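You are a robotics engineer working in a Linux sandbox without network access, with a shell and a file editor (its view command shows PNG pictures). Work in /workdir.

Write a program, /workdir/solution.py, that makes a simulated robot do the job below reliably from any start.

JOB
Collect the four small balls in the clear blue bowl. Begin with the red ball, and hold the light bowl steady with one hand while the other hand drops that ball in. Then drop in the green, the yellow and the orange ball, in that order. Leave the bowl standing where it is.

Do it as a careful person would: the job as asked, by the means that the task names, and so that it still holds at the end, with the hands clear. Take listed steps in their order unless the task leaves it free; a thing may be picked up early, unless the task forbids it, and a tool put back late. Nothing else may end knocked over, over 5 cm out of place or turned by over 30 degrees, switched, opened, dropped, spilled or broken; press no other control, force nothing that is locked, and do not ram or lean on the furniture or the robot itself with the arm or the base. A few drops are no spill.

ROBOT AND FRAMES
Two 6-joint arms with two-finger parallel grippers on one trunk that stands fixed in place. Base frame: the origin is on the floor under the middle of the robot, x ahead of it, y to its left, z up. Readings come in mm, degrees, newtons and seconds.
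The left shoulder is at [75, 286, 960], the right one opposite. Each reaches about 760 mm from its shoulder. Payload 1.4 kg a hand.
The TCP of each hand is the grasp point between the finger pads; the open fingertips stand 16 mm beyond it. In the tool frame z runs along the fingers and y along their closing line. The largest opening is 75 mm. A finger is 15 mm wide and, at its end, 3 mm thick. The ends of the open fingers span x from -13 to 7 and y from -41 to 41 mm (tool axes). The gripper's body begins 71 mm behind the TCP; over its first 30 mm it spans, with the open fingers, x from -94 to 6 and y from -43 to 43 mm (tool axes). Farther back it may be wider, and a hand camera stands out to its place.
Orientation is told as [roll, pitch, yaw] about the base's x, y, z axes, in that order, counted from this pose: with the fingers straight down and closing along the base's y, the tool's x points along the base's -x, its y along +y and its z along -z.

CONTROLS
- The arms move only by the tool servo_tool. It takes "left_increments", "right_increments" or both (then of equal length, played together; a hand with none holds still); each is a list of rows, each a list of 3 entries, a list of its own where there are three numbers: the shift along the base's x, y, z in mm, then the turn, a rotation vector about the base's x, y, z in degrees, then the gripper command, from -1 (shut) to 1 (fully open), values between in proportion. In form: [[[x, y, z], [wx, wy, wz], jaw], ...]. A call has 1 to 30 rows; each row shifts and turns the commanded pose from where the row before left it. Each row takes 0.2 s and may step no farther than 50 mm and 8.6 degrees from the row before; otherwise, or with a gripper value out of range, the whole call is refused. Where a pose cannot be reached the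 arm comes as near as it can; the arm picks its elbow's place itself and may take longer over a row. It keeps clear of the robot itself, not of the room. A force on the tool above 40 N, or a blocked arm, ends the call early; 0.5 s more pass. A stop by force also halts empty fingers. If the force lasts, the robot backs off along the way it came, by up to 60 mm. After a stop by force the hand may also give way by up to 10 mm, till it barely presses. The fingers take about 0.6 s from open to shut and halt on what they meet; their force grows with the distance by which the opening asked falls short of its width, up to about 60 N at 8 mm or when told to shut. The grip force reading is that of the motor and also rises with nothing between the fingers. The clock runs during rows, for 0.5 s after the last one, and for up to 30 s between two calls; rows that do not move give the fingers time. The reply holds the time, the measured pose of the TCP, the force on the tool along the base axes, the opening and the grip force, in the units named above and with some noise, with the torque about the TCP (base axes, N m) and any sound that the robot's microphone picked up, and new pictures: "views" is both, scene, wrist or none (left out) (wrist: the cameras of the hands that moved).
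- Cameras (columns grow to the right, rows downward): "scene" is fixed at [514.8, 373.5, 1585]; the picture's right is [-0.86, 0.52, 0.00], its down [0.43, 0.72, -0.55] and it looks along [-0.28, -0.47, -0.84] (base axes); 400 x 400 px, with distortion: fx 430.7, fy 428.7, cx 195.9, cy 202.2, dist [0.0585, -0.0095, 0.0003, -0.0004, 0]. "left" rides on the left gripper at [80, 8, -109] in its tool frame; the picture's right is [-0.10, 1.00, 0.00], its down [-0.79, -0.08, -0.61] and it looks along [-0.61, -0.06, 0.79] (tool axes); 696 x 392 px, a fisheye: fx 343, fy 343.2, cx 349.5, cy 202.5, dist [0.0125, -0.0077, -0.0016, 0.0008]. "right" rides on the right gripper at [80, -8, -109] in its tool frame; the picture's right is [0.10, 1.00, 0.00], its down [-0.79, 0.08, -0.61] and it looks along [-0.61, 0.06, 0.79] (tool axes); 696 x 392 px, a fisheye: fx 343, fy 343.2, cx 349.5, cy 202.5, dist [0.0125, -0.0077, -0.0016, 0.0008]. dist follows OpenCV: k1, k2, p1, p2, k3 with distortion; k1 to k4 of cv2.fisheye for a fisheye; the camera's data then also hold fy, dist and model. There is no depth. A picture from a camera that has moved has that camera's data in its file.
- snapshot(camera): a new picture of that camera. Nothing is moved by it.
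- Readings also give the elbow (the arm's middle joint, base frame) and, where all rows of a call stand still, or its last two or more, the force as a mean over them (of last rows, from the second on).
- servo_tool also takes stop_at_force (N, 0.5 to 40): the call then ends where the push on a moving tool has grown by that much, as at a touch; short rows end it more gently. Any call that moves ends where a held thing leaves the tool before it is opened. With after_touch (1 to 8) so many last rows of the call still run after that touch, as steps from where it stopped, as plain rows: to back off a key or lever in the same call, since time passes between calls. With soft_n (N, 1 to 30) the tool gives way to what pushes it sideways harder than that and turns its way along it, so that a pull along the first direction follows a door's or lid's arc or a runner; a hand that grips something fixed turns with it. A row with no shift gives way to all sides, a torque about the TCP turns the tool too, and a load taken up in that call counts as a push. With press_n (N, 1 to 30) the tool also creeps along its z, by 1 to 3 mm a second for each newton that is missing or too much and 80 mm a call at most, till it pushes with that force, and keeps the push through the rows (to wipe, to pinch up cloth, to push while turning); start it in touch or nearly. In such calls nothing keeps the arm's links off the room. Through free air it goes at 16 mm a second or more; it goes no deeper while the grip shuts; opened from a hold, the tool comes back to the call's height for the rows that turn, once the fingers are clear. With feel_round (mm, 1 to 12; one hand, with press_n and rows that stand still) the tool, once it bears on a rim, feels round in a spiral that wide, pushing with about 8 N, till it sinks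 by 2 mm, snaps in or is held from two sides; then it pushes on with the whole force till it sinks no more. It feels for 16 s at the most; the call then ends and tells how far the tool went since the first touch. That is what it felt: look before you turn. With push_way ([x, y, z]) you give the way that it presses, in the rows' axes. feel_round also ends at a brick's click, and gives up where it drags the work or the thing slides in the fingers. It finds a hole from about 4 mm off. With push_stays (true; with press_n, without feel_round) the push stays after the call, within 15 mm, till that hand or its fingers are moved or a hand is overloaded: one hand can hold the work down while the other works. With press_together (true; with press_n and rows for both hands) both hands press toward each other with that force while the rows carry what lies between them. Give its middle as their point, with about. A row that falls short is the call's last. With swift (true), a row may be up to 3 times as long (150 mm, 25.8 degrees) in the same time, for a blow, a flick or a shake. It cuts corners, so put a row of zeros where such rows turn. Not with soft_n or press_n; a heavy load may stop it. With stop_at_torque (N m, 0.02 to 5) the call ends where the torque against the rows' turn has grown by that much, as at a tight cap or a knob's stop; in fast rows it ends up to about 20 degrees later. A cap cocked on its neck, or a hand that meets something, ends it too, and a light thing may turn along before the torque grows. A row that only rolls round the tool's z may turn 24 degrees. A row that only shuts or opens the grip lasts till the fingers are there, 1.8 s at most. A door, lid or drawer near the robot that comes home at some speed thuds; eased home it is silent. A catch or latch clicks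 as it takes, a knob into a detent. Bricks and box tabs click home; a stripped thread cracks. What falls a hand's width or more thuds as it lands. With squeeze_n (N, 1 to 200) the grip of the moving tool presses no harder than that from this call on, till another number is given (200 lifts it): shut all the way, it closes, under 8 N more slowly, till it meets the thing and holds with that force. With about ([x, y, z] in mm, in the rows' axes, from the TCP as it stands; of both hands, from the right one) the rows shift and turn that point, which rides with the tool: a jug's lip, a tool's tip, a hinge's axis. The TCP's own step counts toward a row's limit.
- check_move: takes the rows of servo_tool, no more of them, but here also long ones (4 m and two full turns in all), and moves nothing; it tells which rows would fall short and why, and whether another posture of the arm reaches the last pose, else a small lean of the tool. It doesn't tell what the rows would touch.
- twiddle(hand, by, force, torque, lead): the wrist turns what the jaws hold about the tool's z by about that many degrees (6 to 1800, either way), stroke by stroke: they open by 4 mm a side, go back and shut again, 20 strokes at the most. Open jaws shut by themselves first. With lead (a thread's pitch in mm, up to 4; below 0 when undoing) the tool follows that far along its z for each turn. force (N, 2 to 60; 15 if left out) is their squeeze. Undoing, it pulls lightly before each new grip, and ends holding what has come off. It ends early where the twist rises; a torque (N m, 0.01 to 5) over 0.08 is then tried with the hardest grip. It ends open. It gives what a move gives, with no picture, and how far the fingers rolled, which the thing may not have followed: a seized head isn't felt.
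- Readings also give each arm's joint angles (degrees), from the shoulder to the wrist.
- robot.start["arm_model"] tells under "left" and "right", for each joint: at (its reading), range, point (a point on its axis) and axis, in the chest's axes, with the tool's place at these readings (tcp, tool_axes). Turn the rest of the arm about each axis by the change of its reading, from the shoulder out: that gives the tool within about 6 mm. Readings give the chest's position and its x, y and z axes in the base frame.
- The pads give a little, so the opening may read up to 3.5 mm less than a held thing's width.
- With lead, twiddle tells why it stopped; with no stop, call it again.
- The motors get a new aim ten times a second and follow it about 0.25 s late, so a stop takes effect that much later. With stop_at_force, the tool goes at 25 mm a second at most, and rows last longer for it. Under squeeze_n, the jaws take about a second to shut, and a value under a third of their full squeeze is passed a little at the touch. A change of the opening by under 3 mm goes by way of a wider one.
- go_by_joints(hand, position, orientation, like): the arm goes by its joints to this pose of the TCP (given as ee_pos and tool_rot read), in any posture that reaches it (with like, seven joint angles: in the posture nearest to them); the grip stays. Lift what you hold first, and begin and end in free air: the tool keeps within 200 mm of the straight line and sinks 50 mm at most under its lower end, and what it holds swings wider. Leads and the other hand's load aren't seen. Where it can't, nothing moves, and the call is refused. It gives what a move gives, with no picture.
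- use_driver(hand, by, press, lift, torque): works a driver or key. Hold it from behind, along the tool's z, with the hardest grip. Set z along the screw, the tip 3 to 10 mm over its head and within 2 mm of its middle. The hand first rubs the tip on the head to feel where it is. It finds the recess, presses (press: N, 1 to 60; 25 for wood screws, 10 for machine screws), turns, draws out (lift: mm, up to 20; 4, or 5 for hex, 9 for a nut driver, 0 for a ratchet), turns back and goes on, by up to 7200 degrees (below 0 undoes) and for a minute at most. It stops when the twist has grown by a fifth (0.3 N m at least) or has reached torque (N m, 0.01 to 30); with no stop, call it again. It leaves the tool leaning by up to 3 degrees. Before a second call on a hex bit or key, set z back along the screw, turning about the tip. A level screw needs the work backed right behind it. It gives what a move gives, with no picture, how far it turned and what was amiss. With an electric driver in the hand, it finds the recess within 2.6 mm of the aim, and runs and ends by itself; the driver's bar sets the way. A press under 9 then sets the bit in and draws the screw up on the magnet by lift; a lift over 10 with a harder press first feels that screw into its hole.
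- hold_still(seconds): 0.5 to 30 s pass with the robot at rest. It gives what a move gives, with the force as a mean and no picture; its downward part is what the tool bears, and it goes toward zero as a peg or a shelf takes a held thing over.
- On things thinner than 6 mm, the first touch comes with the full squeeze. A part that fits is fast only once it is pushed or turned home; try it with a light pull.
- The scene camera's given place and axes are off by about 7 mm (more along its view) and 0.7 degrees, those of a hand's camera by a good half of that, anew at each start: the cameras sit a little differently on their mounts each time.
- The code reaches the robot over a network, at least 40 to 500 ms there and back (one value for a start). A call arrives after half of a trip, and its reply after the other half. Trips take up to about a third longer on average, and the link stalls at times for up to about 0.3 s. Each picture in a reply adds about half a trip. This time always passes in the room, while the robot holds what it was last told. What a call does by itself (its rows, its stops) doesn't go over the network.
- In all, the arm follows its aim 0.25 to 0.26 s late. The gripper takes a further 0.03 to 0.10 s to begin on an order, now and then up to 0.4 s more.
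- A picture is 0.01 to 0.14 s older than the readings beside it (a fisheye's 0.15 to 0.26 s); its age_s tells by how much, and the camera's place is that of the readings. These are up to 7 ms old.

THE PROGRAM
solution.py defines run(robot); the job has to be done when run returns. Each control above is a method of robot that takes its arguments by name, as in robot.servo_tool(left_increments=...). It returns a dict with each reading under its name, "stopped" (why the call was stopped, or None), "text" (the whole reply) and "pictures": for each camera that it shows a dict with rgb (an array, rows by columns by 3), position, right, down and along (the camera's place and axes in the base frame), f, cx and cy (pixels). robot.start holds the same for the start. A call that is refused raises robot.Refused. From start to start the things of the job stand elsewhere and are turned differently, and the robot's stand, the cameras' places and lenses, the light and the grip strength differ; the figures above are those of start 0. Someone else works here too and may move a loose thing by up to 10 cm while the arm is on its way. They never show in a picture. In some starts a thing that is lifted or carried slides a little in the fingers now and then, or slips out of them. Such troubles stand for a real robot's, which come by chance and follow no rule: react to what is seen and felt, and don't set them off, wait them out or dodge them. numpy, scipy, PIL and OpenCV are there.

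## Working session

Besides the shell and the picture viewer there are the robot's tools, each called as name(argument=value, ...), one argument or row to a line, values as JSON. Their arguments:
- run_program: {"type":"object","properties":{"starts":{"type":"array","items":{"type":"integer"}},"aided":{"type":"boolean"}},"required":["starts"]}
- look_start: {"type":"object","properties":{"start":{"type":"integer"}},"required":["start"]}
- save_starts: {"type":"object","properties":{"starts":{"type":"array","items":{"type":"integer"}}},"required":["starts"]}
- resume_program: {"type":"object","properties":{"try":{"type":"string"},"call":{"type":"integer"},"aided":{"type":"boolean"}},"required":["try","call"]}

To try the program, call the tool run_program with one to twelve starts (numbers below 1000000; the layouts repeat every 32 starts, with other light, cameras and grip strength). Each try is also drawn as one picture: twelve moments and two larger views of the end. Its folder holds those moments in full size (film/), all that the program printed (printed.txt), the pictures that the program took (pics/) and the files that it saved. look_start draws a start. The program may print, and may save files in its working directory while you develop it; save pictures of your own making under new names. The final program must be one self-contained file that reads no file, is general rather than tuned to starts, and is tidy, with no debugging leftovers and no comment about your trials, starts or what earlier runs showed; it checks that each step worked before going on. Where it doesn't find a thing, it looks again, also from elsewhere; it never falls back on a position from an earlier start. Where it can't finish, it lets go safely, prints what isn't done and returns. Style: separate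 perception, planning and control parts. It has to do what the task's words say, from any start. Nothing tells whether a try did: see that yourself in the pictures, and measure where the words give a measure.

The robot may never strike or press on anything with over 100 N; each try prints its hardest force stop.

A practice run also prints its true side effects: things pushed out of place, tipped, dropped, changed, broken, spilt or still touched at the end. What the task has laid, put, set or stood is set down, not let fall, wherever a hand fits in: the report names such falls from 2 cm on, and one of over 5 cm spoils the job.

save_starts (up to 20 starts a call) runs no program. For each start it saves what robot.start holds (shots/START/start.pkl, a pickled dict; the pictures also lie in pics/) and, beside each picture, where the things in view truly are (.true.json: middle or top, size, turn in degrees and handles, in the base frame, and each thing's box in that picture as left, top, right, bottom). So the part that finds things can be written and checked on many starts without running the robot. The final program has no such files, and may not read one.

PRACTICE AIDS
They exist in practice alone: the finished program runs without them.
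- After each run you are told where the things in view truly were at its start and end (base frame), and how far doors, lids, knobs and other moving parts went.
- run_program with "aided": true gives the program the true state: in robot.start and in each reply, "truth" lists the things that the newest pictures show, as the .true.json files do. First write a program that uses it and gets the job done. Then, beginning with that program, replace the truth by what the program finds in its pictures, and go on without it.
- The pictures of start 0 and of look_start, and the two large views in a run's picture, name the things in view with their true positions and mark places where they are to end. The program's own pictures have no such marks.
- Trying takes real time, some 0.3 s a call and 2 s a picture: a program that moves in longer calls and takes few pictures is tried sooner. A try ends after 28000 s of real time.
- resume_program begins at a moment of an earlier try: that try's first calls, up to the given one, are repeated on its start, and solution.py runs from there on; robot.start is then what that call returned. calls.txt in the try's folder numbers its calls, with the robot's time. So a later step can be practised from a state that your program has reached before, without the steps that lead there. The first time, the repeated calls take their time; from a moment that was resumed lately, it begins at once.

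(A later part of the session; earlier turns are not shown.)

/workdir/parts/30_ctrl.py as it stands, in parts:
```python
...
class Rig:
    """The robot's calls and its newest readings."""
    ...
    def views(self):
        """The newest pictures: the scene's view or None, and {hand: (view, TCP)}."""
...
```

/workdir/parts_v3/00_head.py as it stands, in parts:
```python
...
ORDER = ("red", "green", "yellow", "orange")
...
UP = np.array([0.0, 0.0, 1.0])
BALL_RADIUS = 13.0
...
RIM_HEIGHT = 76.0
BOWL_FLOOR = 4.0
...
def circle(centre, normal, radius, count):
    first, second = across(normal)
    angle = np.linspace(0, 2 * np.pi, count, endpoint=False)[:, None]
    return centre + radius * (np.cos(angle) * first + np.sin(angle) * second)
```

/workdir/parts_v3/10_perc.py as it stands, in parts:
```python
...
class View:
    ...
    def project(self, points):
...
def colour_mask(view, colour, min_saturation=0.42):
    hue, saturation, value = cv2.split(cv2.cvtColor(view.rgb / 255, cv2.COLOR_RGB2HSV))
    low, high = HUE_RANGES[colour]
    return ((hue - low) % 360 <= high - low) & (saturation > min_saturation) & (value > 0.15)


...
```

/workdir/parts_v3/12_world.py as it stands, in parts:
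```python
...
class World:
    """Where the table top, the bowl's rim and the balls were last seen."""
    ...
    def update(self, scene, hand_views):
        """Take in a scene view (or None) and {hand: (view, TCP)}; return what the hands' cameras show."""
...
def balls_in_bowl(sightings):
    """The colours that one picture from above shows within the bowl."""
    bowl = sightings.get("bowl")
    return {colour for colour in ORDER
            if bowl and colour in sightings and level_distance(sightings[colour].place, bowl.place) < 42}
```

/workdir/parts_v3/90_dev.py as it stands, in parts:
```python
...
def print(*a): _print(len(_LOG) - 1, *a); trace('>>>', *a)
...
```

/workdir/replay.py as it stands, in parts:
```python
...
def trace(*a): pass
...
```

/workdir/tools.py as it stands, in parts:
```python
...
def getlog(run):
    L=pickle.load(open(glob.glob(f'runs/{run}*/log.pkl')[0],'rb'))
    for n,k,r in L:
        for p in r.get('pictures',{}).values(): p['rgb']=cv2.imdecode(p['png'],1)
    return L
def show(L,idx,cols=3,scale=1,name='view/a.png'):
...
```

```bash
cd /workdir && grep -v ' rest ' runs/019_start10/trace.txt | sed -n '/^ *10[0-9] /,$p' | head -90; python3 - <<'E'
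from tools import *
L=getlog('019_start10')
last=None
for i,(n,k,r) in enumerate(L):
    if i<100 or i>300: continue
    t=[(x['name'],x['centre']) for x in r.get('truth',[]) if x['name']=='ball']
    if t: print(i,r['time'],[x[1] for x in t])
E
```

```text
    101 jump yellow 40 [-6.4 -1.3  2.9] 94
    101 right yellow 0.45 [ 10.9   0.4 114.5]
    104 jump yellow 20 [ 2.3  1.2 -1.6] 102
    104 right yellow 0.13 [-0.   0.9 55.7]
    106 jump yellow 20 [ 2.2  1.5 -0.8] 104
    106 right yellow 0 [-3.3  0.4 14.7]
    108 jump yellow 12 [ 0.8  0.1 -0.1] 104
    108 right yellow settle [-4.   0.2 -1. ]
    110 SLIP right 0 0 9 [385.3, -226.4, 792.7]
    112 >>> Trying again: the right hand was stopped: injected slip.
    116 {'left': 119, 'right': 40}
    118 jump yellow 40 [0.1 0.9 2. ] 97
    118 right yellow 0.45 [  0.3   2.7 112.6]
    121 jump yellow 20 [ 2.8  0.4 -0.6] 102
    121 right yellow 0.13 [ 1.9 -0.5 53.3]
    123 jump yellow 20 [ 1.8  0.2 -0.9] 103
    123 right yellow 0 [-0.1 -0.7 16.9]
    125 jump yellow 12 [ 0.5 -0.2  0.2] 104
    125 right yellow settle [-0.9 -0.7 -1.9]
    129 jump bowl 40 [-0.9  2.8 -0.6] 67
    129 right bowl 0.55 [26.3  3.  78.7]
    131 jump bowl 20 [1.1 0.1 0.2] 67
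    131 right bowl 0 [14.2  1.4 40.7]
    133 right drop [-1.8 -1.3 -0.5] [ 1.3  1.7 -0.2]
    136 {'left': 74}
    139 jump orange 40 [1.9 8.8 3.1] 78
    139 left orange 0.45 [ -3.   12.5 105.4]
    142 jump orange 20 [-0.6  2.5 -0.7] 82
    142 left orange 0.13 [ 4.5  3.7 52.2]
    144 jump orange 20 [-0.6  0.2 -0.9] 85
    144 left orange 0 [ 0.  -0.2 16.3]
    146 jump orange 12 [-0.4 -0.1 -0.1] 86
    146 left orange settle [ 0.  -0.6 -0.4]
    149 SLIP left 1 19 24 [517.1, -66.8, 875.1]
    151 >>> Trying again: the left hand was stopped: injected slip.
    155 {'left': 103}
    157 jump orange 40 [5.6 0.5 6.5] 81
    157 left orange 0.45 [63.7 -0.6 81.2]
    160 jump orange 20 [-1.  -0.1 -1.8] 86
    160 left orange 0.13 [43.7  0.2 49.9]
    162 jump orange 20 [-0.2  0.8 -0.3] 87
    162 left orange 0 [7.6 0.  9.5]
    164 jump orange 12 [ 3.2 -0.2 -0.6] 87
    164 left orange settle [-1.8  0.9  1.1]
    168 jump bowl 40 [-2.8 -2.3  8.5] 54
    168 left bowl 0.55 [ 43.7 -21.4  66. ]
    170 jump bowl 20 [-0.6  1.  -0.5] 62
    170 left bowl 0 [26.3 -9.6 35.6]
    172 left drop [-0.8  0.5 -0.9] [-0.8  1.4 -0.3]
    214 {'left': 149}
    217 jump yellow 40 [ -60.3 -104.1    5.7] 58
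    217 >>> Trying again: the yellow ball is not where it was.
    222 {}
    223 >>> Trying again: no hand can get at the yellow ball.
    260 {}
    261 >>> Trying again: no hand can get at the yellow ball.
    300 {}
    301 >>> Trying again: no hand can get at the yellow ball.
    338 {}
    339 >>> Trying again: no hand can get at the yellow ball.
    376 {'left': 152}
    379 >>> Trying again: the yellow ball does not show under the hand.
    417 {}
    418 >>> Trying again: no hand can get at the yellow ball.
    456 {}
    457 >>> Trying again: no hand can get at the yellow ball.
    494 {}
    495 >>> Trying again: no hand can get at the yellow ball.
    495 >>> Stopping: the yellow ball could not be brought in.
    495 >>> Not in the bowl: yellow.
100 183.5 [[507.0, -82.0, 757.0], [525.0, -60.0, 757.0], [394.0, -223.0, 753.0], [455.0, 322.0, 753.0]]
101 184.3 [[507.0, -82.0, 757.0], [525.0, -60.0, 757.0], [394.0, -223.0, 753.0], [455.0, 322.0, 753.0]]
102 186.7 [[507.0, -82.0, 757.0], [525.0, -60.0, 757.0], [394.0, -223.0, 753.0], [455.0, 322.0, 753.0]]
103 188.6 [[507.0, -82.0, 757.0], [525.0, -60.0, 757.0], [394.0, -223.0, 753.0], [455.0, 322.0, 753.0]]
104 189.4 [[507.0, -82.0, 757.0], [525.0, -60.0, 757.0], [394.0, -223.0, 753.0], [455.0, 322.0, 753.0]]
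105 191.4 [[507.0, -82.0, 757.0], [525.0, -60.0, 757.0], [394.0, -223.0, 753.0], [455.0, 322.0, 753.0]]
106 192.3 [[507.0, -82.0, 757.0], [525.0, -60.0, 757.0], [394.0, -223.0, 753.0], [455.0, 322.0, 753.0]]
107 194.1 [[507.0, -82.0, 757.0], [525.0, -60.0, 757.0], [394.0, -223.0, 753.0], [455.0, 322.0, 753.0]]
108 194.9 [[507.0, -82.0, 757.0], [525.0, -60.0, 757.0], [394.0, -223.0, 753.0], [455.0, 322.0, 753.0]]
109 197.7 [[507.0, -82.0, 757.0], [525.0, -60.0, 757.0], [394.0, -223.0, 754.0], [455.0, 322.0, 753.0]]
110 198.9 [[507.0, -82.0, 757.0], [525.0, -60.0, 757.0], [394.0, -223.0, 753.0], [455.0, 322.0, 753.0]]
111 201.0 [[507.0, -82.0, 757.0], [525.0, -60.0, 757.0], [394.0, -223.0, 753.0], [455.0, 322.0, 753.0]]
112 203.1 [[507.0, -82.0, 757.0], [525.0, -60.0, 757.0], [394.0, -223.0, 753.0], [455.0, 322.0, 753.0]]
113 204.5 [[507.0, -82.0, 757.0], [525.0, -60.0, 757.0], [394.0, -223.0, 753.0], [455.0, 322.0, 753.0]]
114 206.5 [[507.0, -82.0, 757.0], [525.0, -60.0, 757.0], [394.0, -223.0, 753.0], [455.0, 322.0, 753.0]]
115 207.2 [[507.0, -82.0, 757.0], [525.0, -60.0, 757.0], [394.0, -223.0, 753.0], [455.0, 322.0, 753.0]]
116 208.5 [[507.0, -82.0, 757.0], [525.0, -60.0, 757.0], [394.0, -223.0, 753.0], [455.0, 322.0, 753.0]]
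117 211.0 [[507.0, -82.0, 757.0], [525.0, -60.0, 757.0], [394.0, -223.0, 753.0], [455.0, 322.0, 753.0]]
118 211.7 [[507.0, -82.0, 757.0], [525.0, -60.0, 757.0], [394.0, -223.0, 753.0], [455.0, 322.0, 753.0]]
119 214.5 [[507.0, -82.0, 757.0], [525.0, -60.0, 757.0], [394.0, -223.0, 753.0], [455.0, 322.0, 753.0]]
120 216.5 [[507.0, -82.0, 757.0], [525.0, -60.0, 757.0], [394.0, -223.0, 753.0], [455.0, 322.0, 753.0]]
121 217.2 [[507.0, -82.0, 757.0], [525.0, -60.0, 757.0], [394.0, -223.0, 753.0], [455.0, 322.0, 753.0]]
122 219.3 [[507.0, -82.0, 757.0], [525.0, -60.0, 757.0], [394.0, -223.0, 753.0], [455.0, 322.0, 753.0]]
123 220.1 [[507.0, -82.0, 757.0], [525.0, -60.0, 757.0], [394.0, -223.0, 753.0], [455.0, 322.0, 753.0]]
124 221.9 [[507.0, -82.0, 757.0], [525.0, -60.0, 757.0], [394.0, -223.0, 753.0], [455.0, 322.0, 753.0]]
125 222.7 [[507.0, -82.0, 757.0], [525.0, -60.0, 757.0], [394.0, -223.0, 753.0], [455.0, 322.0, 753.0]]
126 225.5 [[507.0, -82.0, 757.0], [525.0, -60.0, 757.0], [393.0, -221.0, 754.0], [455.0, 322.0, 753.0]]
127 227.9 [[507.0, -82.0, 757.0], [525.0, -60.0, 757.0], [388.0, -223.0, 866.0], [455.0, 322.0, 753.0]]
128 231.1 [[507.0, -82.0, 757.0], [525.0, -60.0, 757.0], [512.0, -80.0, 873.0], [455.0, 322.0, 753.0]]
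129 232.0 [[507.0, -82.0, 757.0], [525.0, -60.0, 757.0], [512.0, -79.0, 873.0], [455.0, 322.0, 753.0]]
130 234.2 [[507.0, -82.0, 757.0], [525.0, -60.0, 757.0], [513.0, -77.0, 832.0], [455.0, 322.0, 753.0]]
131 235.0 [[507.0, -82.0, 757.0], [525.0, -60.0, 757.0], [513.0, -77.0, 832.0], [455.0, 322.0, 753.0]]
132 237.0 [[507.0, -82.0, 757.0], [525.0, -60.0, 757.0], [513.0, -76.0, 790.0], [455.0, 322.0, 753.0]]
133 237.8 [[507.0, -82.0, 757.0], [525.0, -60.0, 757.0], [513.0, -76.0, 790.0], [455.0, 322.0, 753.0]]
134 239.5 [[506.0, -83.0, 757.0], [530.0, -55.0, 757.0], [532.0, -88.0, 757.0], [455.0, 322.0, 753.0]]
135 241.5 [[506.0, -83.0, 757.0], [530.0, -55.0, 757.0], [532.0, -88.0, 757.0], [455.0, 322.0, 753.0]]
136 242.2 [[506.0, -83.0, 757.0], [530.0, -55.0, 757.0], [532.0, -88.0, 757.0], [455.0, 322.0, 753.0]]
137 246.9 [[506.0, -83.0, 757.0], [530.0, -55.0, 757.0], [532.0, -88.0, 757.0], [455.0, 322.0, 753.0]]
138 249.3 [[506.0, -83.0, 757.0], [530.0, -55.0, 757.0], [532.0, -88.0, 757.0], [455.0, 322.0, 753.0]]
139 250.1 [[506.0, -83.0, 757.0], [530.0, -55.0, 757.0], [532.0, -88.0, 757.0], [455.0, 322.0, 753.0]]
140 253.6 [[506.0, -83.0, 757.0], [530.0, -55.0, 757.0], [532.0, -88.0, 757.0], [455.0, 322.0, 753.0]]
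141 255.9 [[506.0, -83.0, 757.0], [530.0, -55.0, 757.0], [532.0, -88.0, 757.0], [455.0, 322.0, 753.0]]
142 257.2 [[506.0, -83.0, 757.0], [530.0, -55.0, 757.0], [532.0, -88.0, 757.0], [455.0, 322.0, 753.0]]
143 259.2 [[506.0, -83.0, 757.0], [530.0, -55.0, 757.0], [532.0, -88.0, 757.0], [455.0, 322.0, 753.0]]
144 260.0 [[506.0, -83.0, 757.0], [530.0, -55.0, 757.0], [532.0, -88.0, 757.0], [455.0, 322.0, 753.0]]
145 261.8 [[506.0, -83.0, 757.0], [530.0, -55.0, 757.0], [532.0, -88.0, 757.0], [455.0, 322.0, 753.0]]
146 262.6 [[506.0, -83.0, 757.0], [530.0, -55.0, 757.0], [532.0, -88.0, 757.0], [455.0, 322.0, 753.0]]
147 265.4 [[506.0, -83.0, 757.0], [530.0, -55.0, 757.0], [532.0, -88.0, 757.0], [455.0, 323.0, 754.0]]
148 267.8 [[506.0, -83.0, 757.0], [530.0, -55.0, 757.0], [532.0, -88.0, 757.0], [451.0, 322.0, 866.0]]
149 272.9 [[506.0, -83.0, 757.0], [530.0, -55.0, 757.0], [532.0, -88.0, 757.0], [580.0, 107.0, 753.0]]
150 275.1 [[506.0, -83.0, 757.0], [530.0, -55.0, 757.0], [532.0, -88.0, 757.0], [587.0, 128.0, 753.0]]
151 277.2 [[506.0, -83.0, 757.0], [530.0, -55.0, 757.0], [532.0, -88.0, 757.0], [587.0, 128.0, 753.0]]
152 279.8 [[506.0, -83.0, 757.0], [530.0, -55.0, 757.0], [532.0, -88.0, 757.0], [587.0, 128.0, 753.0]]
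153 281.2 [[506.0, -83.0, 757.0], [530.0, -55.0, 757.0], [532.0, -88.0, 757.0], [587.0, 128.0, 753.0]]
154 282.1 [[506.0, -83.0, 757.0], [530.0, -55.0, 757.0], [532.0, -88.0, 757.0], [587.0, 128.0, 753.0]]
155 283.5 [[506.0, -83.0, 757.0], [530.0, -55.0, 757.0], [532.0, -88.0, 757.0], [587.0, 128.0, 753.0]]
156 286.7 [[506.0, -83.0, 757.0], [530.0, -55.0, 757.0], [532.0, -88.0, 757.0], [587.0, 128.0, 753.0]]
157 287.4 [[506.0, -83.0, 757.0], [530.0, -55.0, 757.0], [532.0, -88.0, 757.0], [587.0, 128.0, 753.0]]
158 290.2 [[506.0, -83.0, 757.0], [530.0, -55.0, 757.0], [532.0, -88.0, 757.0], [587.0, 128.0, 753.0]]
159 292.0 [[506.0, -83.0, 757.0], [530.0, -55.0, 757.0], [532.0, -88.0, 757.0], [587.0, 128.0, 753.0]]
160 292.8 [[506.0, -83.0, 757.0], [530.0, -55.0, 757.0], [532.0, -88.0, 757.0], [587.0, 128.0, 753.0]]
161 295.1 [[506.0, -83.0, 757.0], [530.0, -55.0, 757.0], [532.0, -88.0, 757.0], [587.0, 128.0, 753.0]]
162 295.8 [[506.0, -83.0, 757.0], [530.0, -55.0, 757.0], [532.0, -88.0, 757.0], [587.0, 128.0, 753.0]]
163 297.3 [[506.0, -83.0, 757.0], [530.0, -55.0, 757.0], [532.0, -88.0, 757.0], [587.0, 128.0, 753.0]]
164 298.1 [[506.0, -83.0, 757.0], [530.0, -55.0, 757.0], [532.0, -88.0, 757.0], [587.0, 128.0, 753.0]]
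165 300.5 [[506.0, -83.0, 757.0], [530.0, -55.0, 757.0], [532.0, -88.0, 757.0], [587.0, 127.0, 753.0]]
166 302.9 [[506.0, -83.0, 757.0], [530.0, -55.0, 757.0], [532.0, -88.0, 757.0], [584.0, 129.0, 855.0]]
167 306.3 [[506.0, -83.0, 757.0], [530.0, -55.0, 757.0], [532.0, -88.0, 757.0], [520.0, -72.0, 871.0]]
168 307.1 [[506.0, -83.0, 757.0], [530.0, -55.0, 757.0], [532.0, -88.0, 757.0], [520.0, -72.0, 870.0]]
169 309.2 [[506.0, -83.0, 757.0], [530.0, -55.0, 757.0], [532.0, -88.0, 757.0], [515.0, -75.0, 834.0]]
170 310.0 [[506.0, -83.0, 757.0], [530.0, -55.0, 757.0], [532.0, -88.0, 757.0], [515.0, -75.0, 833.0]]
171 312.2 [[506.0, -83.0, 757.0], [530.0, -55.0, 757.0], [532.0, -88.0, 757.0], [514.0, -75.0, 789.0]]
172 313.0 [[506.0, -83.0, 757.0], [530.0, -55.0, 757.0], [532.0, -88.0, 757.0], [514.0, -75.0, 789.0]]
173 314.8 [[502.0, -87.0, 757.0], [529.0, -55.0, 757.0], [532.0, -88.0, 757.0], [518.0, -73.0, 773.0]]
174 316.8 [[502.0, -87.0, 757.0], [529.0, -55.0, 757.0], [532.0, -88.0, 757.0], [518.0, -73.0, 773.0]]
175 317.5 [[502.0, -87.0, 757.0], [529.0, -55.0, 757.0], [532.0, -88.0, 757.0], [518.0, -73.0, 773.0]]
176 318.9 [[502.0, -87.0, 757.0], [529.0, -55.0, 757.0], [532.0, -88.0, 757.0], [518.0, -73.0, 773.0]]
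177 324.0 [[502.0, -87.0, 757.0], [529.0, -55.0, 757.0], [532.0, -88.0, 757.0], [518.0, -73.0, 773.0]]
178 324.8 [[502.0, -87.0, 757.0], [529.0, -55.0, 757.0], [532.0, -88.0, 757.0], [518.0, -73.0, 773.0]]
179 326.0 [[502.0, -87.0, 757.0], [529.0, -55.0, 757.0], [518.0, -73.0, 773.0]]
180 330.0 [[502.0, -87.0, 757.0], [529.0, -55.0, 757.0], [518.0, -73.0, 773.0]]
181 330.8 [[502.0, -87.0, 757.0], [529.0, -55.0, 757.0], [518.0, -73.0, 773.0]]
182 333.6 [[502.0, -87.0, 757.0], [529.0, -55.0, 757.0], [518.0, -73.0, 773.0]]
183 334.4 [[502.0, -87.0, 757.0], [529.0, -55.0, 757.0], [518.0, -73.0, 773.0]]
184 338.4 [[502.0, -87.0, 757.0], [529.0, -55.0, 757.0], [518.0, -73.0, 773.0]]
185 339.2 [[502.0, -87.0, 757.0], [529.0, -55.0, 757.0], [518.0, -73.0, 773.0]]
186 342.6 [[502.0, -87.0, 757.0], [529.0, -55.0, 757.0], [518.0, -73.0, 773.0]]
187 343.4 [[502.0, -87.0, 757.0], [529.0, -55.0, 757.0], [518.0, -73.0, 773.0]]
188 346.8 [[502.0, -87.0, 757.0], [529.0, -55.0, 757.0], [518.0, -73.0, 773.0]]
189 347.6 [[502.0, -87.0, 757.0], [529.0, -55.0, 757.0], [518.0, -73.0, 773.0]]
190 351.1 [[502.0, -87.0, 757.0], [529.0, -55.0, 757.0], [518.0, -73.0, 773.0]]
191 351.8 [[502.0, -87.0, 757.0], [529.0, -55.0, 757.0], [518.0, -73.0, 773.0]]
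192 354.8 [[502.0, -87.0, 757.0], [529.0, -55.0, 757.0], [518.0, -73.0, 773.0]]
193 355.6 [[502.0, -87.0, 757.0], [529.0, -55.0, 757.0], [518.0, -73.0, 773.0]]
194 358.5 [[502.0, -87.0, 757.0], [529.0, -55.0, 757.0], [518.0, -73.0, 773.0]]
195 359.3 [[502.0, -87.0, 757.0], [529.0, -55.0, 757.0], [518.0, -73.0, 773.0]]
196 362.0 [[502.0, -87.0, 757.0], [529.0, -55.0, 757.0], [518.0, -73.0, 773.0]]
197 362.7 [[502.0, -87.0, 757.0], [529.0, -55.0, 757.0], [532.0, -88.0, 757.0], [518.0, -73.0, 773.0]]
198 366.9 [[502.0, -87.0, 757.0], [529.0, -55.0, 757.0], [532.0, -88.0, 757.0], [518.0, -73.0, 773.0]]
199 367.7 [[502.0, -87.0, 757.0], [529.0, -55.0, 757.0], [518.0, -73.0, 773.0]]
200 371.8 [[502.0, -87.0, 757.0], [529.0, -55.0, 757.0], [518.0, -73.0, 773.0]]
201 375.4 [[502.0, -87.0, 757.0], [529.0, -55.0, 757.0], [518.0, -73.0, 773.0]]
202 376.2 [[502.0, -87.0, 757.0], [529.0, -55.0, 757.0], [518.0, -73.0, 773.0]]
203 379.0 [[502.0, -87.0, 757.0], [529.0, -55.0, 757.0], [518.0, -73.0, 773.0]]
204 379.8 [[502.0, -87.0, 757.0], [529.0, -55.0, 757.0], [518.0, -73.0, 773.0]]
205 383.9 [[502.0, -87.0, 757.0], [529.0, -55.0, 757.0], [518.0, -73.0, 773.0]]
206 384.6 [[502.0, -87.0, 757.0], [529.0, -55.0, 757.0], [532.0, -88.0, 757.0], [518.0, -73.0, 773.0]]
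207 388.2 [[502.0, -87.0, 757.0], [529.0, -55.0, 757.0], [532.0, -88.0, 757.0], [518.0, -73.0, 773.0]]
208 388.9 [[502.0, -87.0, 757.0], [529.0, -55.0, 757.0], [532.0, -88.0, 757.0], [518.0, -73.0, 773.0]]
209 392.5 [[502.0, -87.0, 757.0], [529.0, -55.0, 757.0], [532.0, -88.0, 757.0], [518.0, -73.0, 773.0]]
210 393.2 [[502.0, -87.0, 757.0], [529.0, -55.0, 757.0], [518.0, -73.0, 773.0]]
211 396.7 [[502.0, -87.0, 757.0], [529.0, -55.0, 757.0], [518.0, -73.0, 773.0]]
212 397.5 [[502.0, -87.0, 757.0], [529.0, -55.0, 757.0], [518.0, -73.0, 773.0]]
213 398.9 [[502.0, -87.0, 757.0], [529.0, -55.0, 757.0], [518.0, -73.0, 773.0]]
214 400.2 [[502.0, -87.0, 757.0], [529.0, -55.0, 757.0], [518.0, -73.0, 773.0]]
215 403.6 [[502.0, -87.0, 757.0], [529.0, -55.0, 757.0], [518.0, -73.0, 773.0]]
216 407.7 [[502.0, -87.0, 757.0], [529.0, -55.0, 757.0], [518.0, -73.0, 773.0]]
217 408.5 [[502.0, -87.0, 757.0], [529.0, -55.0, 757.0], [532.0, -88.0, 757.0], [518.0, -73.0, 773.0]]
218 409.9 [[502.0, -87.0, 757.0], [529.0, -55.0, 757.0], [532.0, -88.0, 757.0], [518.0, -73.0, 773.0]]
219 411.4 [[502.0, -87.0, 757.0], [529.0, -55.0, 757.0], [532.0, -88.0, 757.0], [518.0, -73.0, 773.0]]
220 416.2 [[502.0, -87.0, 757.0], [529.0, -55.0, 757.0], [532.0, -88.0, 757.0], [518.0, -73.0, 773.0]]
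221 419.9 [[502.0, -87.0, 757.0], [529.0, -55.0, 757.0], [532.0, -88.0, 757.0], [518.0, -73.0, 773.0]]
222 420.7 [[502.0, -87.0, 757.0], [529.0, -55.0, 757.0], [532.0, -88.0, 757.0], [518.0, -73.0, 773.0]]
223 425.1 [[502.0, -87.0, 757.0], [529.0, -55.0, 757.0], [532.0, -88.0, 757.0], [518.0, -73.0, 773.0]]
224 425.8 [[502.0, -87.0, 757.0], [529.0, -55.0, 757.0], [532.0, -88.0, 757.0], [518.0, -73.0, 773.0]]
225 427.0 [[502.0, -87.0, 757.0], [529.0, -55.0, 757.0], [532.0, -88.0, 757.0], [518.0, -73.0, 773.0]]
226 428.2 [[502.0, -87.0, 757.0], [529.0, -55.0, 757.0], [518.0, -73.0, 773.0]]
227 432.3 [[502.0, -87.0, 757.0], [529.0, -55.0, 757.0], [518.0, -73.0, 773.0]]
228 433.0 [[502.0, -87.0, 757.0], [529.0, -55.0, 757.0], [518.0, -73.0, 773.0]]
229 435.9 [[502.0, -87.0, 757.0], [529.0, -55.0, 757.0], [518.0, -73.0, 773.0]]
230 436.6 [[502.0, -87.0, 757.0], [529.0, -55.0, 757.0], [518.0, -73.0, 773.0]]
231 440.6 [[502.0, -87.0, 757.0], [529.0, -55.0, 757.0], [518.0, -73.0, 773.0]]
232 441.4 [[502.0, -87.0, 757.0], [529.0, -55.0, 757.0], [518.0, -73.0, 773.0]]
233 444.8 [[502.0, -87.0, 757.0], [529.0, -55.0, 757.0], [518.0, -73.0, 773.0]]
234 445.6 [[502.0, -87.0, 757.0], [529.0, -55.0, 757.0], [518.0, -73.0, 773.0]]
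235 449.0 [[502.0, -87.0, 757.0], [529.0, -55.0, 757.0], [518.0, -73.0, 773.0]]
236 449.8 [[502.0, -87.0, 757.0], [529.0, -55.0, 757.0], [518.0, -73.0, 773.0]]
237 453.2 [[502.0, -87.0, 757.0], [529.0, -55.0, 757.0], [518.0, -73.0, 773.0]]
238 454.0 [[502.0, -87.0, 757.0], [529.0, -55.0, 757.0], [518.0, -73.0, 773.0]]
239 456.8 [[502.0, -87.0, 757.0], [529.0, -55.0, 757.0], [518.0, -73.0, 773.0]]
240 457.6 [[502.0, -87.0, 757.0], [529.0, -55.0, 757.0], [518.0, -73.0, 773.0]]
241 460.4 [[502.0, -87.0, 757.0], [529.0, -55.0, 757.0], [518.0, -73.0, 773.0]]
242 461.2 [[502.0, -87.0, 757.0], [529.0, -55.0, 757.0], [518.0, -73.0, 773.0]]
243 463.8 [[502.0, -87.0, 757.0], [529.0, -55.0, 757.0], [518.0, -73.0, 773.0]]
244 464.5 [[502.0, -87.0, 757.0], [529.0, -55.0, 757.0], [532.0, -88.0, 757.0], [518.0, -73.0, 773.0]]
245 468.6 [[502.0, -87.0, 757.0], [529.0, -55.0, 757.0], [532.0, -88.0, 757.0], [518.0, -73.0, 773.0]]
246 469.4 [[502.0, -87.0, 757.0], [529.0, -55.0, 757.0], [532.0, -88.0, 757.0], [518.0, -73.0, 773.0]]
247 473.4 [[502.0, -87.0, 757.0], [529.0, -55.0, 757.0], [532.0, -88.0, 757.0], [518.0, -73.0, 773.0]]
248 477.1 [[502.0, -87.0, 757.0], [529.0, -55.0, 757.0], [532.0, -88.0, 757.0], [518.0, -73.0, 773.0]]
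249 477.8 [[502.0, -87.0, 757.0], [529.0, -55.0, 757.0], [532.0, -88.0, 757.0], [518.0, -73.0, 773.0]]
250 480.6 [[502.0, -87.0, 757.0], [529.0, -55.0, 757.0], [532.0, -88.0, 757.0], [518.0, -73.0, 773.0]]
251 481.4 [[502.0, -87.0, 757.0], [529.0, -55.0, 757.0], [532.0, -88.0, 757.0], [518.0, -73.0, 773.0]]
252 485.4 [[502.0, -87.0, 757.0], [529.0, -55.0, 757.0], [532.0, -88.0, 757.0], [518.0, -73.0, 773.0]]
253 486.2 [[502.0, -87.0, 757.0], [529.0, -55.0, 757.0], [532.0, -88.0, 757.0], [518.0, -73.0, 773.0]]
254 489.7 [[502.0, -87.0, 757.0], [529.0, -55.0, 757.0], [532.0, -88.0, 757.0], [518.0, -73.0, 773.0]]
255 490.5 [[502.0, -87.0, 757.0], [529.0, -55.0, 757.0], [532.0, -88.0, 757.0], [518.0, -73.0, 773.0]]
256 494.0 [[502.0, -87.0, 757.0], [529.0, -55.0, 757.0], [532.0, -88.0, 757.0], [518.0, -73.0, 773.0]]
257 494.8 [[502.0, -87.0, 757.0], [529.0, -55.0, 757.0], [532.0, -88.0, 757.0], [518.0, -73.0, 773.0]]
258 498.3 [[502.0, -87.0, 757.0], [529.0, -55.0, 757.0], [532.0, -88.0, 757.0], [518.0, -73.0, 773.0]]
259 499.1 [[502.0, -87.0, 757.0], [529.0, -55.0, 757.0], [532.0, -88.0, 757.0], [518.0, -73.0, 773.0]]
260 500.4 [[502.0, -87.0, 757.0], [529.0, -55.0, 757.0], [532.0, -88.0, 757.0], [518.0, -73.0, 773.0]]
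261 503.6 [[502.0, -87.0, 757.0], [529.0, -55.0, 757.0], [532.0, -88.0, 757.0], [518.0, -73.0, 773.0]]
262 504.3 [[502.0, -87.0, 757.0], [529.0, -55.0, 757.0], [518.0, -73.0, 773.0]]
263 505.6 [[502.0, -87.0, 757.0], [529.0, -55.0, 757.0], [518.0, -73.0, 773.0]]
264 506.8 [[502.0, -87.0, 757.0], [529.0, -55.0, 757.0], [518.0, -73.0, 773.0]]
265 510.8 [[502.0, -87.0, 757.0], [529.0, -55.0, 757.0], [518.0, -73.0, 773.0]]
266 511.6 [[502.0, -87.0, 757.0], [529.0, -55.0, 757.0], [518.0, -73.0, 773.0]]
267 514.4 [[502.0, -87.0, 757.0], [529.0, -55.0, 757.0], [518.0, -73.0, 773.0]]
268 515.2 [[502.0, -87.0, 757.0], [529.0, -55.0, 757.0], [518.0, -73.0, 773.0]]
269 519.2 [[502.0, -87.0, 757.0], [529.0, -55.0, 757.0], [518.0, -73.0, 773.0]]
270 520.0 [[502.0, -87.0, 757.0], [529.0, -55.0, 757.0], [518.0, -73.0, 773.0]]
271 523.5 [[502.0, -87.0, 757.0], [529.0, -55.0, 757.0], [518.0, -73.0, 773.0]]
272 524.2 [[502.0, -87.0, 757.0], [529.0, -55.0, 757.0], [518.0, -73.0, 773.0]]
273 527.7 [[502.0, -87.0, 757.0], [529.0, -55.0, 757.0], [518.0, -73.0, 773.0]]
274 528.4 [[502.0, -87.0, 757.0], [529.0, -55.0, 757.0], [518.0, -73.0, 773.0]]
275 531.9 [[502.0, -87.0, 757.0], [529.0, -55.0, 757.0], [518.0, -73.0, 773.0]]
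276 532.6 [[502.0, -87.0, 757.0], [529.0, -55.0, 757.0], [518.0, -73.0, 773.0]]
277 535.5 [[502.0, -87.0, 757.0], [529.0, -55.0, 757.0], [518.0, -73.0, 773.0]]
278 536.3 [[502.0, -87.0, 757.0], [529.0, -55.0, 757.0], [518.0, -73.0, 773.0]]
279 539.1 [[502.0, -87.0, 757.0], [529.0, -55.0, 757.0], [518.0, -73.0, 773.0]]
280 539.9 [[502.0, -87.0, 757.0], [529.0, -55.0, 757.0], [518.0, -73.0, 773.0]]
281 542.5 [[502.0, -87.0, 757.0], [529.0, -55.0, 757.0], [518.0, -73.0, 773.0]]
282 543.2 [[502.0, -87.0, 757.0], [529.0, -55.0, 757.0], [532.0, -88.0, 757.0], [518.0, -73.0, 773.0]]
283 547.3 [[502.0, -87.0, 757.0], [529.0, -55.0, 757.0], [532.0, -88.0, 757.0], [518.0, -73.0, 773.0]]
284 548.1 [[502.0, -87.0, 757.0], [529.0, -55.0, 757.0], [532.0, -88.0, 757.0], [518.0, -73.0, 773.0]]
285 552.1 [[502.0, -87.0, 757.0], [529.0, -55.0, 757.0], [532.0, -88.0, 757.0], [518.0, -73.0, 773.0]]
286 555.7 [[502.0, -87.0, 757.0], [529.0, -55.0, 757.0], [532.0, -88.0, 757.0], [518.0, -73.0, 773.0]]
287 556.5 [[502.0, -87.0, 757.0], [529.0, -55.0, 757.0], [532.0, -88.0, 757.0], [518.0, -73.0, 773.0]]
288 559.3 [[502.0, -87.0, 757.0], [529.0, -55.0, 757.0], [532.0, -88.0, 757.0], [518.0, -73.0, 773.0]]
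289 560.0 [[502.0, -87.0, 757.0], [529.0, -55.0, 757.0], [532.0, -88.0, 757.0], [518.0, -73.0, 773.0]]
290 564.0 [[502.0, -87.0, 757.0], [529.0, -55.0, 757.0], [532.0, -88.0, 757.0], [518.0, -73.0, 773.0]]
291 564.8 [[502.0, -87.0, 757.0], [529.0, -55.0, 757.0], [532.0, -88.0, 757.0], [518.0, -73.0, 773.0]]
292 568.2 [[502.0, -87.0, 757.0], [529.0, -55.0, 757.0], [532.0, -88.0, 757.0], [518.0, -73.0, 773.0]]
293 569.0 [[502.0, -87.0, 757.0], [529.0, -55.0, 757.0], [532.0, -88.0, 757.0], [518.0, -73.0, 773.0]]
294 572.4 [[502.0, -87.0, 757.0], [529.0, -55.0, 757.0], [532.0, -88.0, 757.0], [518.0, -73.0, 773.0]]
295 573.2 [[502.0, -87.0, 757.0], [529.0, -55.0, 757.0], [532.0, -88.0, 757.0], [518.0, -73.0, 773.0]]
296 576.6 [[502.0, -87.0, 757.0], [529.0, -55.0, 757.0], [532.0, -88.0, 757.0], [518.0, -73.0, 773.0]]
297 577.4 [[502.0, -87.0, 757.0], [529.0, -55.0, 757.0], [532.0, -88.0, 757.0], [518.0, -73.0, 773.0]]
298 578.7 [[502.0, -87.0, 757.0], [529.0, -55.0, 757.0], [532.0, -88.0, 757.0], [518.0, -73.0, 773.0]]
299 579.9 [[502.0, -87.0, 757.0], [529.0, -55.0, 757.0], [532.0, -88.0, 757.0], [518.0, -73.0, 773.0]]
300 581.2 [[502.0, -87.0, 757.0], [529.0, -55.0, 757.0], [532.0, -88.0, 757.0], [518.0, -73.0, 773.0]]
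```

View /workdir/runs/019_start10/film.png

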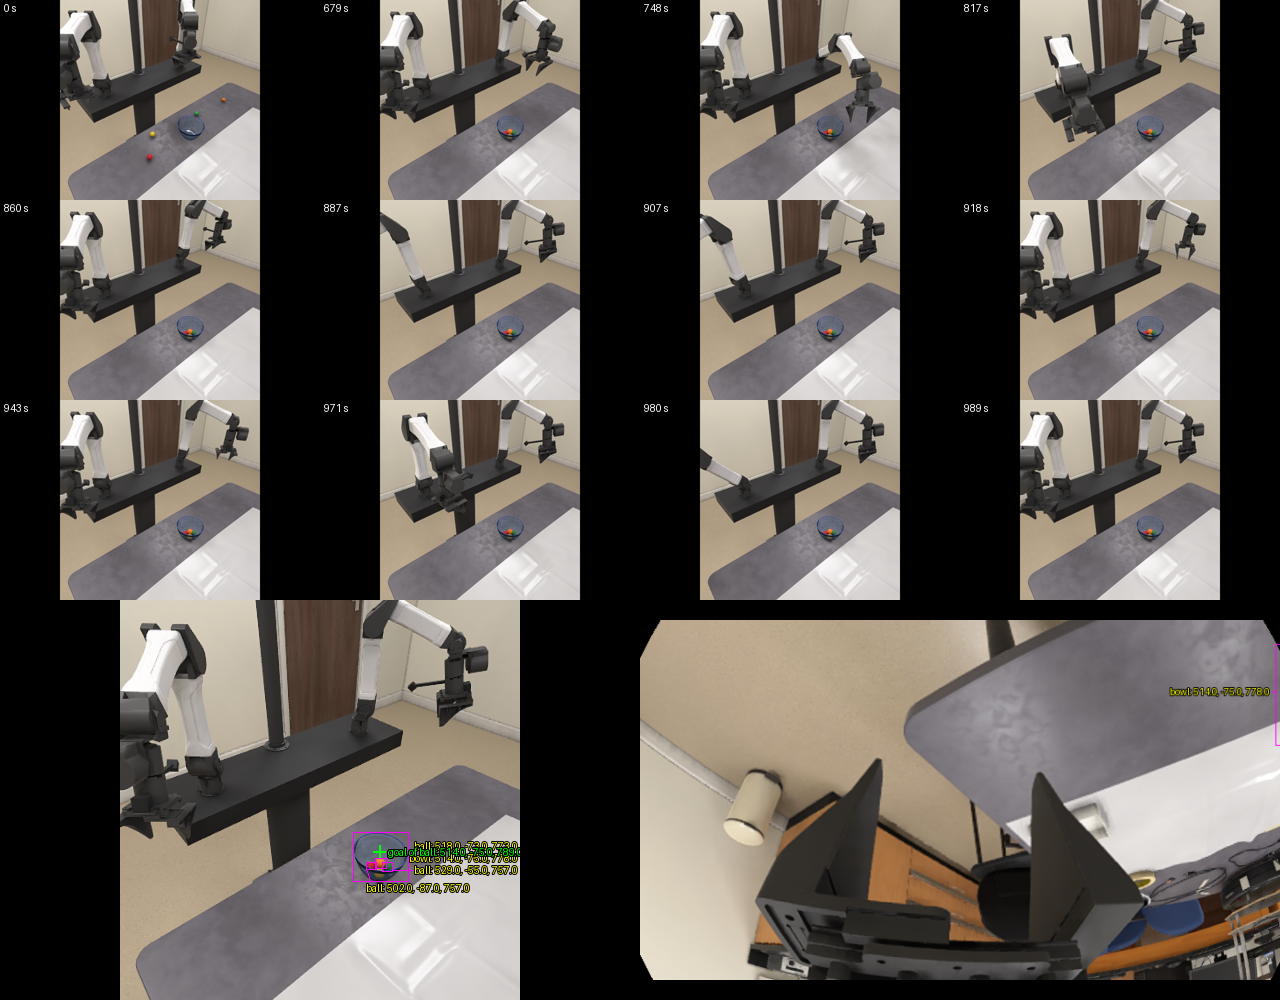

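```bash
cd /workdir && cat replay.py; python3 - <<'E'
from tools import *
L=getlog('019_start10')
show(L,[(175,'left'),(197,'left'),(217,'left'),(222,'left'),(222,'right'),(206,'right')],cols=2)
for i in (175,197,206,208,210,212,214,217,222): print(i,list(L[i][2]['pictures']), list(L[i][1]))
E
python3 replay.py 019_start10 173 224 2>&1 | cut -c1-250 | tail -40
```

```text
import os,time,sys,glob
from tools import *
exec(''.join(open(f).read() for f in sorted(glob.glob('parts/[0123]*.py'))))
def trace(*a): pass
np.set_printoptions(suppress=True,linewidth=200,precision=1)
def getlog(run):
    L=pickle.load(open(f'runs/{run}/log.pkl','rb'))
    for n,k,r in L:
        for p in r.get('pictures',{}).values(): p['rgb']=cv2.imdecode(p['png'],1)
    return L
if __name__=='__main__':
    L=getlog(sys.argv[1]); a,b=int(sys.argv[2]),int(sys.argv[3])
    class R: start=L[0][2]; Refused=Exception
    rig=Rig(R); w=World()
    for i,(n,k,r) in enumerate(L[:b]):
        if not r.get('pictures'): continue
        rig.reading=r; near=w.update(*rig.views())
        if i>=a:
            print(i,list(r['pictures']),'table %.0f'%w.table,'|',*[f"{n}:{s.place} o{s.found.outline:.2f}"+(f" n{np.degrees(s.found.normal[:2])}" if n=='bowl' else '') for n,s in near.items()])
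            if len(sys.argv)>4: print('     known',*[f"{n}:{s.place}" for n,s in w.known.items()]); print('     true ',*[f"{t['name']}:{t['centre']}" for t in r.get('truth',[]) if t['name'] in ('ball','bowl')])
175 ['scene', 'left'] ['left_increments', 'views']
197 ['scene', 'left'] ['left_increments', 'views']
206 ['scene', 'right'] ['right_increments', 'views']
208 ['scene', 'right'] ['right_increments', 'views']
210 ['scene', 'right'] ['right_increments', 'views']
212 ['scene', 'right'] ['right_increments', 'views']
214 ['scene', 'right'] ['right_increments', 'views']
217 ['scene', 'left'] ['left_increments', 'views']
222 ['scene', 'right'] ['right_increments', 'views']
175 ['scene', 'left'] table 740 | bowl:[512.3 -81.6 823.4] o0.96 n[-0.1  2.5] red:[500.7 -96.1 766.1] o0.81 green:[528.1 -65.7 763.1] o0.65 orange:[515.6 -80.3 782.1] o0.69
176 ['scene', 'left'] table 740 | bowl:[512.3 -81.6 823.4] o0.97 n[-0.   2.4] red:[500.6 -95.8 766.3] o0.79 green:[527.9 -65.5 763.3] o0.64 orange:[515.4 -79.9 782.4] o0.71
178 ['scene', 'left'] table 740 |
179 ['scene', 'right'] table 740 |
181 ['scene', 'left'] table 740 |
183 ['scene', 'left'] table 740 |
185 ['scene', 'left'] table 740 |
187 ['scene', 'left'] table 740 |
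189 ['scene', 'left'] table 740 |
191 ['scene', 'left'] table 740 | bowl:[527.6 -77.  777.5] o0.63 n[-0.1 -1.9] red:[ 560.  -153.7  690.2] o1.00 green:[568.8 -89.  705.9] o1.00 orange:[442.7  44.2 795.6] o0.74
193 ['scene', 'left'] table 740 | red:[ 534.5 -150.8  712.8] o0.62 green:[523.  -25.7 761. ] o0.62
195 ['scene', 'left'] table 740 |
197 ['scene', 'left'] table 740 | bowl:[511.8 -80.5 820.1] o0.53 n[0.9 3.8] red:[501.1 -96.5 761.4] o0.64 orange:[503.2 -63.3 800.6] o0.79
199 ['scene', 'left'] table 740 | bowl:[513.6 -78.6 820. ] o1.00 n[-1.3  2.7] red:[505.7 -95.9 758.1] o0.61
202 ['scene', 'right'] table 740 |
204 ['scene', 'right'] table 740 |
206 ['scene', 'right'] table 740 |
208 ['scene', 'right'] table 740 | bowl:[504.5 -72.2 813.7] o0.82 n[ 2.3 -1.3] red:[491.  -81.7 752.9] o0.64 orange:[504.1 -73.6 775.9] o0.90
210 ['scene', 'right'] table 740 |
212 ['scene', 'right'] table 740 | bowl:[522.4 -48.7 809.8] o0.56 n[-0.3 -3. ] red:[518.8 -45.8 744.7] o0.96 yellow:[580.7 -16.4 726. ] o0.83 orange:[507.5 -61.3 778.5] o0.71
213 ['scene', 'right'] table 740 | bowl:[522.8 -48.1 809.6] o0.54 n[-0.4 -3. ] red:[522.8 -41.3 742.5] o1.00 yellow:[592.2  -4.6 719.7] o0.83 orange:[500.1 -69.4 782.5] o0.69
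214 ['scene', 'right'] table 740 | bowl:[524.1 -46.8 809. ] o0.53 n[-0.8 -3.1] red:[521.8 -42.4 743.1] o0.99 yellow:[595.7  -1.1 717.9] o0.86 orange:[499.7 -69.7 782.5] o0.67
217 ['scene', 'left'] table 740 | bowl:[514.3 -80.5 822.5] o0.99 n[-0.7  1.8] red:[503.7 -99.8 760.9] o0.47 yellow:[ 535.4 -105.2  758.5] o0.50 orange:[518.9 -82.8 778.2] o0.56
218 ['scene', 'left'] table 740 | bowl:[514.3 -80.5 822.5] o0.99 n[-0.7  1.8] red:[ 503.7 -100.2  760.7] o0.47 yellow:[ 535.8 -106.4  757.7] o0.50 orange:[519.2 -84.8 777. ] o0.54
219 ['scene', 'left'] table 740 | bowl:[514.3 -80.5 822.5] o0.99 n[-0.7  1.8] red:[ 503.8 -101.5  759.8] o0.47 yellow:[ 535.6 -105.6  758.1] o0.50 orange:[518.6 -81.2 779.1] o0.56
222 ['scene', 'right'] table 740 | bowl:[513.8 -78.3 813.3] o0.81 n[2.4 0.5] red:[500.  -90.9 755.4] o0.82 green:[527.9 -60.  751.3] o0.86 orange:[516.6 -76.9 768.1] o0.82
```

View /workdir/view/a.png

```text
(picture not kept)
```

```bash
cd /workdir && ls runs | tr '\n' ' ' && cat > ev17.py <<'E'
import sys
from multiprocessing import Pool
exec(open('replay.py').read().split("if __name__")[0])
def shares(view, rim, radius, k):
    floor = rim.centre - (RIM_HEIGHT - BOWL_FLOOR - BALL_RADIUS) * UP
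    region = np.zeros(view.rgb.shape[:2], np.uint8)
    cv2.fillPoly(region, [np.round(view.project(circle(floor, UP, radius, 24))).astype(np.int32)], 1)
    ball_area = np.pi * (view.focal[0] * BALL_RADIUS / np.linalg.norm(floor - view.origin)) ** 2
    return [float(np.sum(cv2.morphologyEx(colour_mask(view, c).astype(np.uint8), cv2.MORPH_OPEN, np.ones((k, k), np.uint8)) & region) / ball_area) for c in ORDER]
def one(run):
    try: L=getlog(run)
    except Exception as e: return []
    class R: start=L[0][2]; Refused=Exception
    rig=Rig(R); w=World(); out=[]; n_in=0; pending=False
    w.update(*rig.views())
    for i,(n,k,r) in enumerate(L):
        key=next((a for a in k if a.endswith('_increments')),None)
        if not key: continue
        hand=key.split('_')[0]
        if abs(k[key][0][2]-(2*36/75-1))<1e-3 and 18<L[i-1][2][hand+'_opening']<29 and not pending: n_in+=1; pending=True
        if pending and hand in r.get('pictures',{}):
            pending=False
            rig.reading=r; scene,hv=rig.views(); near=w.update(scene,hv)
            if 'bowl' in near:
                out.append((run,i,n_in,[shares(hv[hand][0],near['bowl'].found,rad,kk) for rad,kk in ((36,5),(42,5),(36,3))],sorted(balls_in_bowl(near))))
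            else: out.append((run,i,n_in,None,[]))
    return out
if __name__=='__main__':
    runs=sorted(os.path.basename(os.path.dirname(p)) for p in glob.glob('runs/*/log.pkl'))
    runs=[r for r in runs if not os.path.exists(f'runs/{r}/trace.txt') or 'SLIP' not in open(f'runs/{r}/trace.txt').read() or r=='019_start10']
    with Pool(6) as p: res=sum(p.map(one,runs),[])
    pickle.dump(res,open('ev17.pkl','wb'))
    print(len(res),'no rim',[r[:3] for r in res if r[3] is None])
    res=[r for r in res if r[3] and r[2]<=4]
    for v in range(3):
        absent=sorted(((round(r[3][v][c],3),r[0],r[1],ORDER[c]) for r in res for c in range(r[2],4)),reverse=True)[:4]
        newest=sorted((round(r[3][v][r[2]-1],3),r[0],r[1],ORDER[r[2]-1]) for r in res)[:5]
        older=sorted((round(r[3][v][c],3),r[0],r[1],ORDER[c]) for r in res for c in range(r[2]-1))[:8]
        print(v,'absent',absent,'\n  newest',newest,'\n  older',older)
    print('old test missed',[(r[0],r[1],r[2],r[4]) for r in res if len(r[4])!=r[2]])
E
nproc; time OMP_NUM_THREADS=1 python3 ev17.py
```

```text
003_start0 004_start0 005_start1 005_start10 005_start11 005_start12 005_start2 005_start3 005_start4 005_start5 005_start6 005_start7 005_start8 005_start9 006_start13 006_start14 006_start15 006_start16 006_start17 006_start18 006_start6 006_start7 007_start19 007_start20 007_start21 007_start22 007_start23 007_start24 007_start25 007_start26 007_start27 007_start28 007_start29 007_start30 008_start10307 008_start1031 008_start123461 008_start134 008_start2049 008_start31 008_start40004 008_start500008 008_start5250 008_start71 008_start777769 008_start999978 010_start71 011_start0 011_start1 011_start2 011_start3 011_start4 011_start5 012_start10 012_start11 012_start12 012_start7 012_start8 012_start9 013_start11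 014_start17 014_start19 014_start22 014_start26 014_start27 014_start31 014_start6 014_start7 015_start6 016_start10 016_start15 016_start16 016_start29 016_start38 016_start39 016_start6 016_start7 017_start15 018_start10 018_start11 018_start15 018_start16 018_start6 018_start7 019_start10 019_start11 019_start15 019_start16 019_start29 019_start3 019_start6 019_start7 2
233 no rim [('005_start7', 27, 2), ('007_start29', 22, 1)]
0 absent [(0.0, '019_start10', 136, 'orange'), (0.0, '019_start10', 99, 'yellow'), (0.0, '019_start10', 99, 'orange'), (0.0, '019_start10', 53, 'yellow')] 
  newest [(0.0, '005_start7', 17, 'red'), (0.0, '005_start7', 79, 'yellow'), (0.273, '005_start10', 30, 'green'), (0.446, '008_start999978', 63, 'orange'), (0.616, '008_start134', 20, 'red')] 
  older [(0.0, '005_start7', 79, 'green'), (0.0, '005_start7', 79, 'red'), (0.066, '019_start10', 175, 'yellow'), (0.188, '012_start10', 74, 'red'), (0.197, '008_start999978', 36, 'red'), (0.199, '018_start7', 79, 'red'), (0.223, '005_start10', 54, 'red'), (0.28, '018_start7', 99, 'yellow')]
1 absent [(0.015, '005_start3', 19, 'yellow'), (0.0, '019_start10', 136, 'orange'), (0.0, '019_start10', 99, 'yellow'), (0.0, '019_start10', 99, 'orange')] 
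  newest [(0.0, '005_start7', 17, 'red'), (0.0, '005_start7', 79, 'yellow'), (0.273, '005_start10', 30, 'green'), (0.625, '008_start999978', 63, 'orange'), (0.812, '008_start134', 20, 'red')] 
  older [(0.0, '005_start7', 79, 'green'), (0.0, '005_start7', 79, 'red'), (0.126, '019_start10', 175, 'yellow'), (0.197, '008_start999978', 36, 'red'), (0.199, '018_start7', 79, 'red'), (0.28, '018_start7', 99, 'yellow'), (0.29, '005_start10', 54, 'green'), (0.291, '008_start999978', 63, 'red')]
2 absent [(0.0, '019_start10', 136, 'orange'), (0.0, '019_start10', 99, 'yellow'), (0.0, '019_start10', 99, 'orange'), (0.0, '019_start10', 53, 'yellow')] 
  newest [(0.0, '005_start7', 17, 'red'), (0.0, '005_start7', 79, 'yellow'), (0.277, '005_start10', 30, 'green'), (0.446, '008_start999978', 63, 'orange'), (0.618, '008_start134', 20, 'red')] 
  older [(0.0, '005_start7', 79, 'green'), (0.0, '005_start7', 79, 'red'), (0.086, '019_start10', 175, 'yellow'), (0.196, '012_start10', 74, 'red'), (0.204, '008_start999978', 36, 'red'), (0.227, '005_start10', 54, 'red'), (0.24, '018_start7', 79, 'red'), (0.286, '005_start12', 59, 'green')]
old test missed [('005_start10', 30, 2, ['red']), ('005_start10', 54, 4, ['orange', 'red', 'yellow']), ('005_start7', 17, 1, []), ('005_start7', 79, 3, []), ('008_start999978', 36, 2, ['green']), ('008_start999978', 63, 4, ['green', 'orange', 'yellow']), ('018_start10', 102, 4, ['green', 'orange', 'red']), ('018_start7', 79, 3, ['green', 'yellow']), ('019_start10', 175, 4, ['green', 'orange', 'red'])]
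real	1m58.337s
user	3m39.892s
sys	0m12.080s
```

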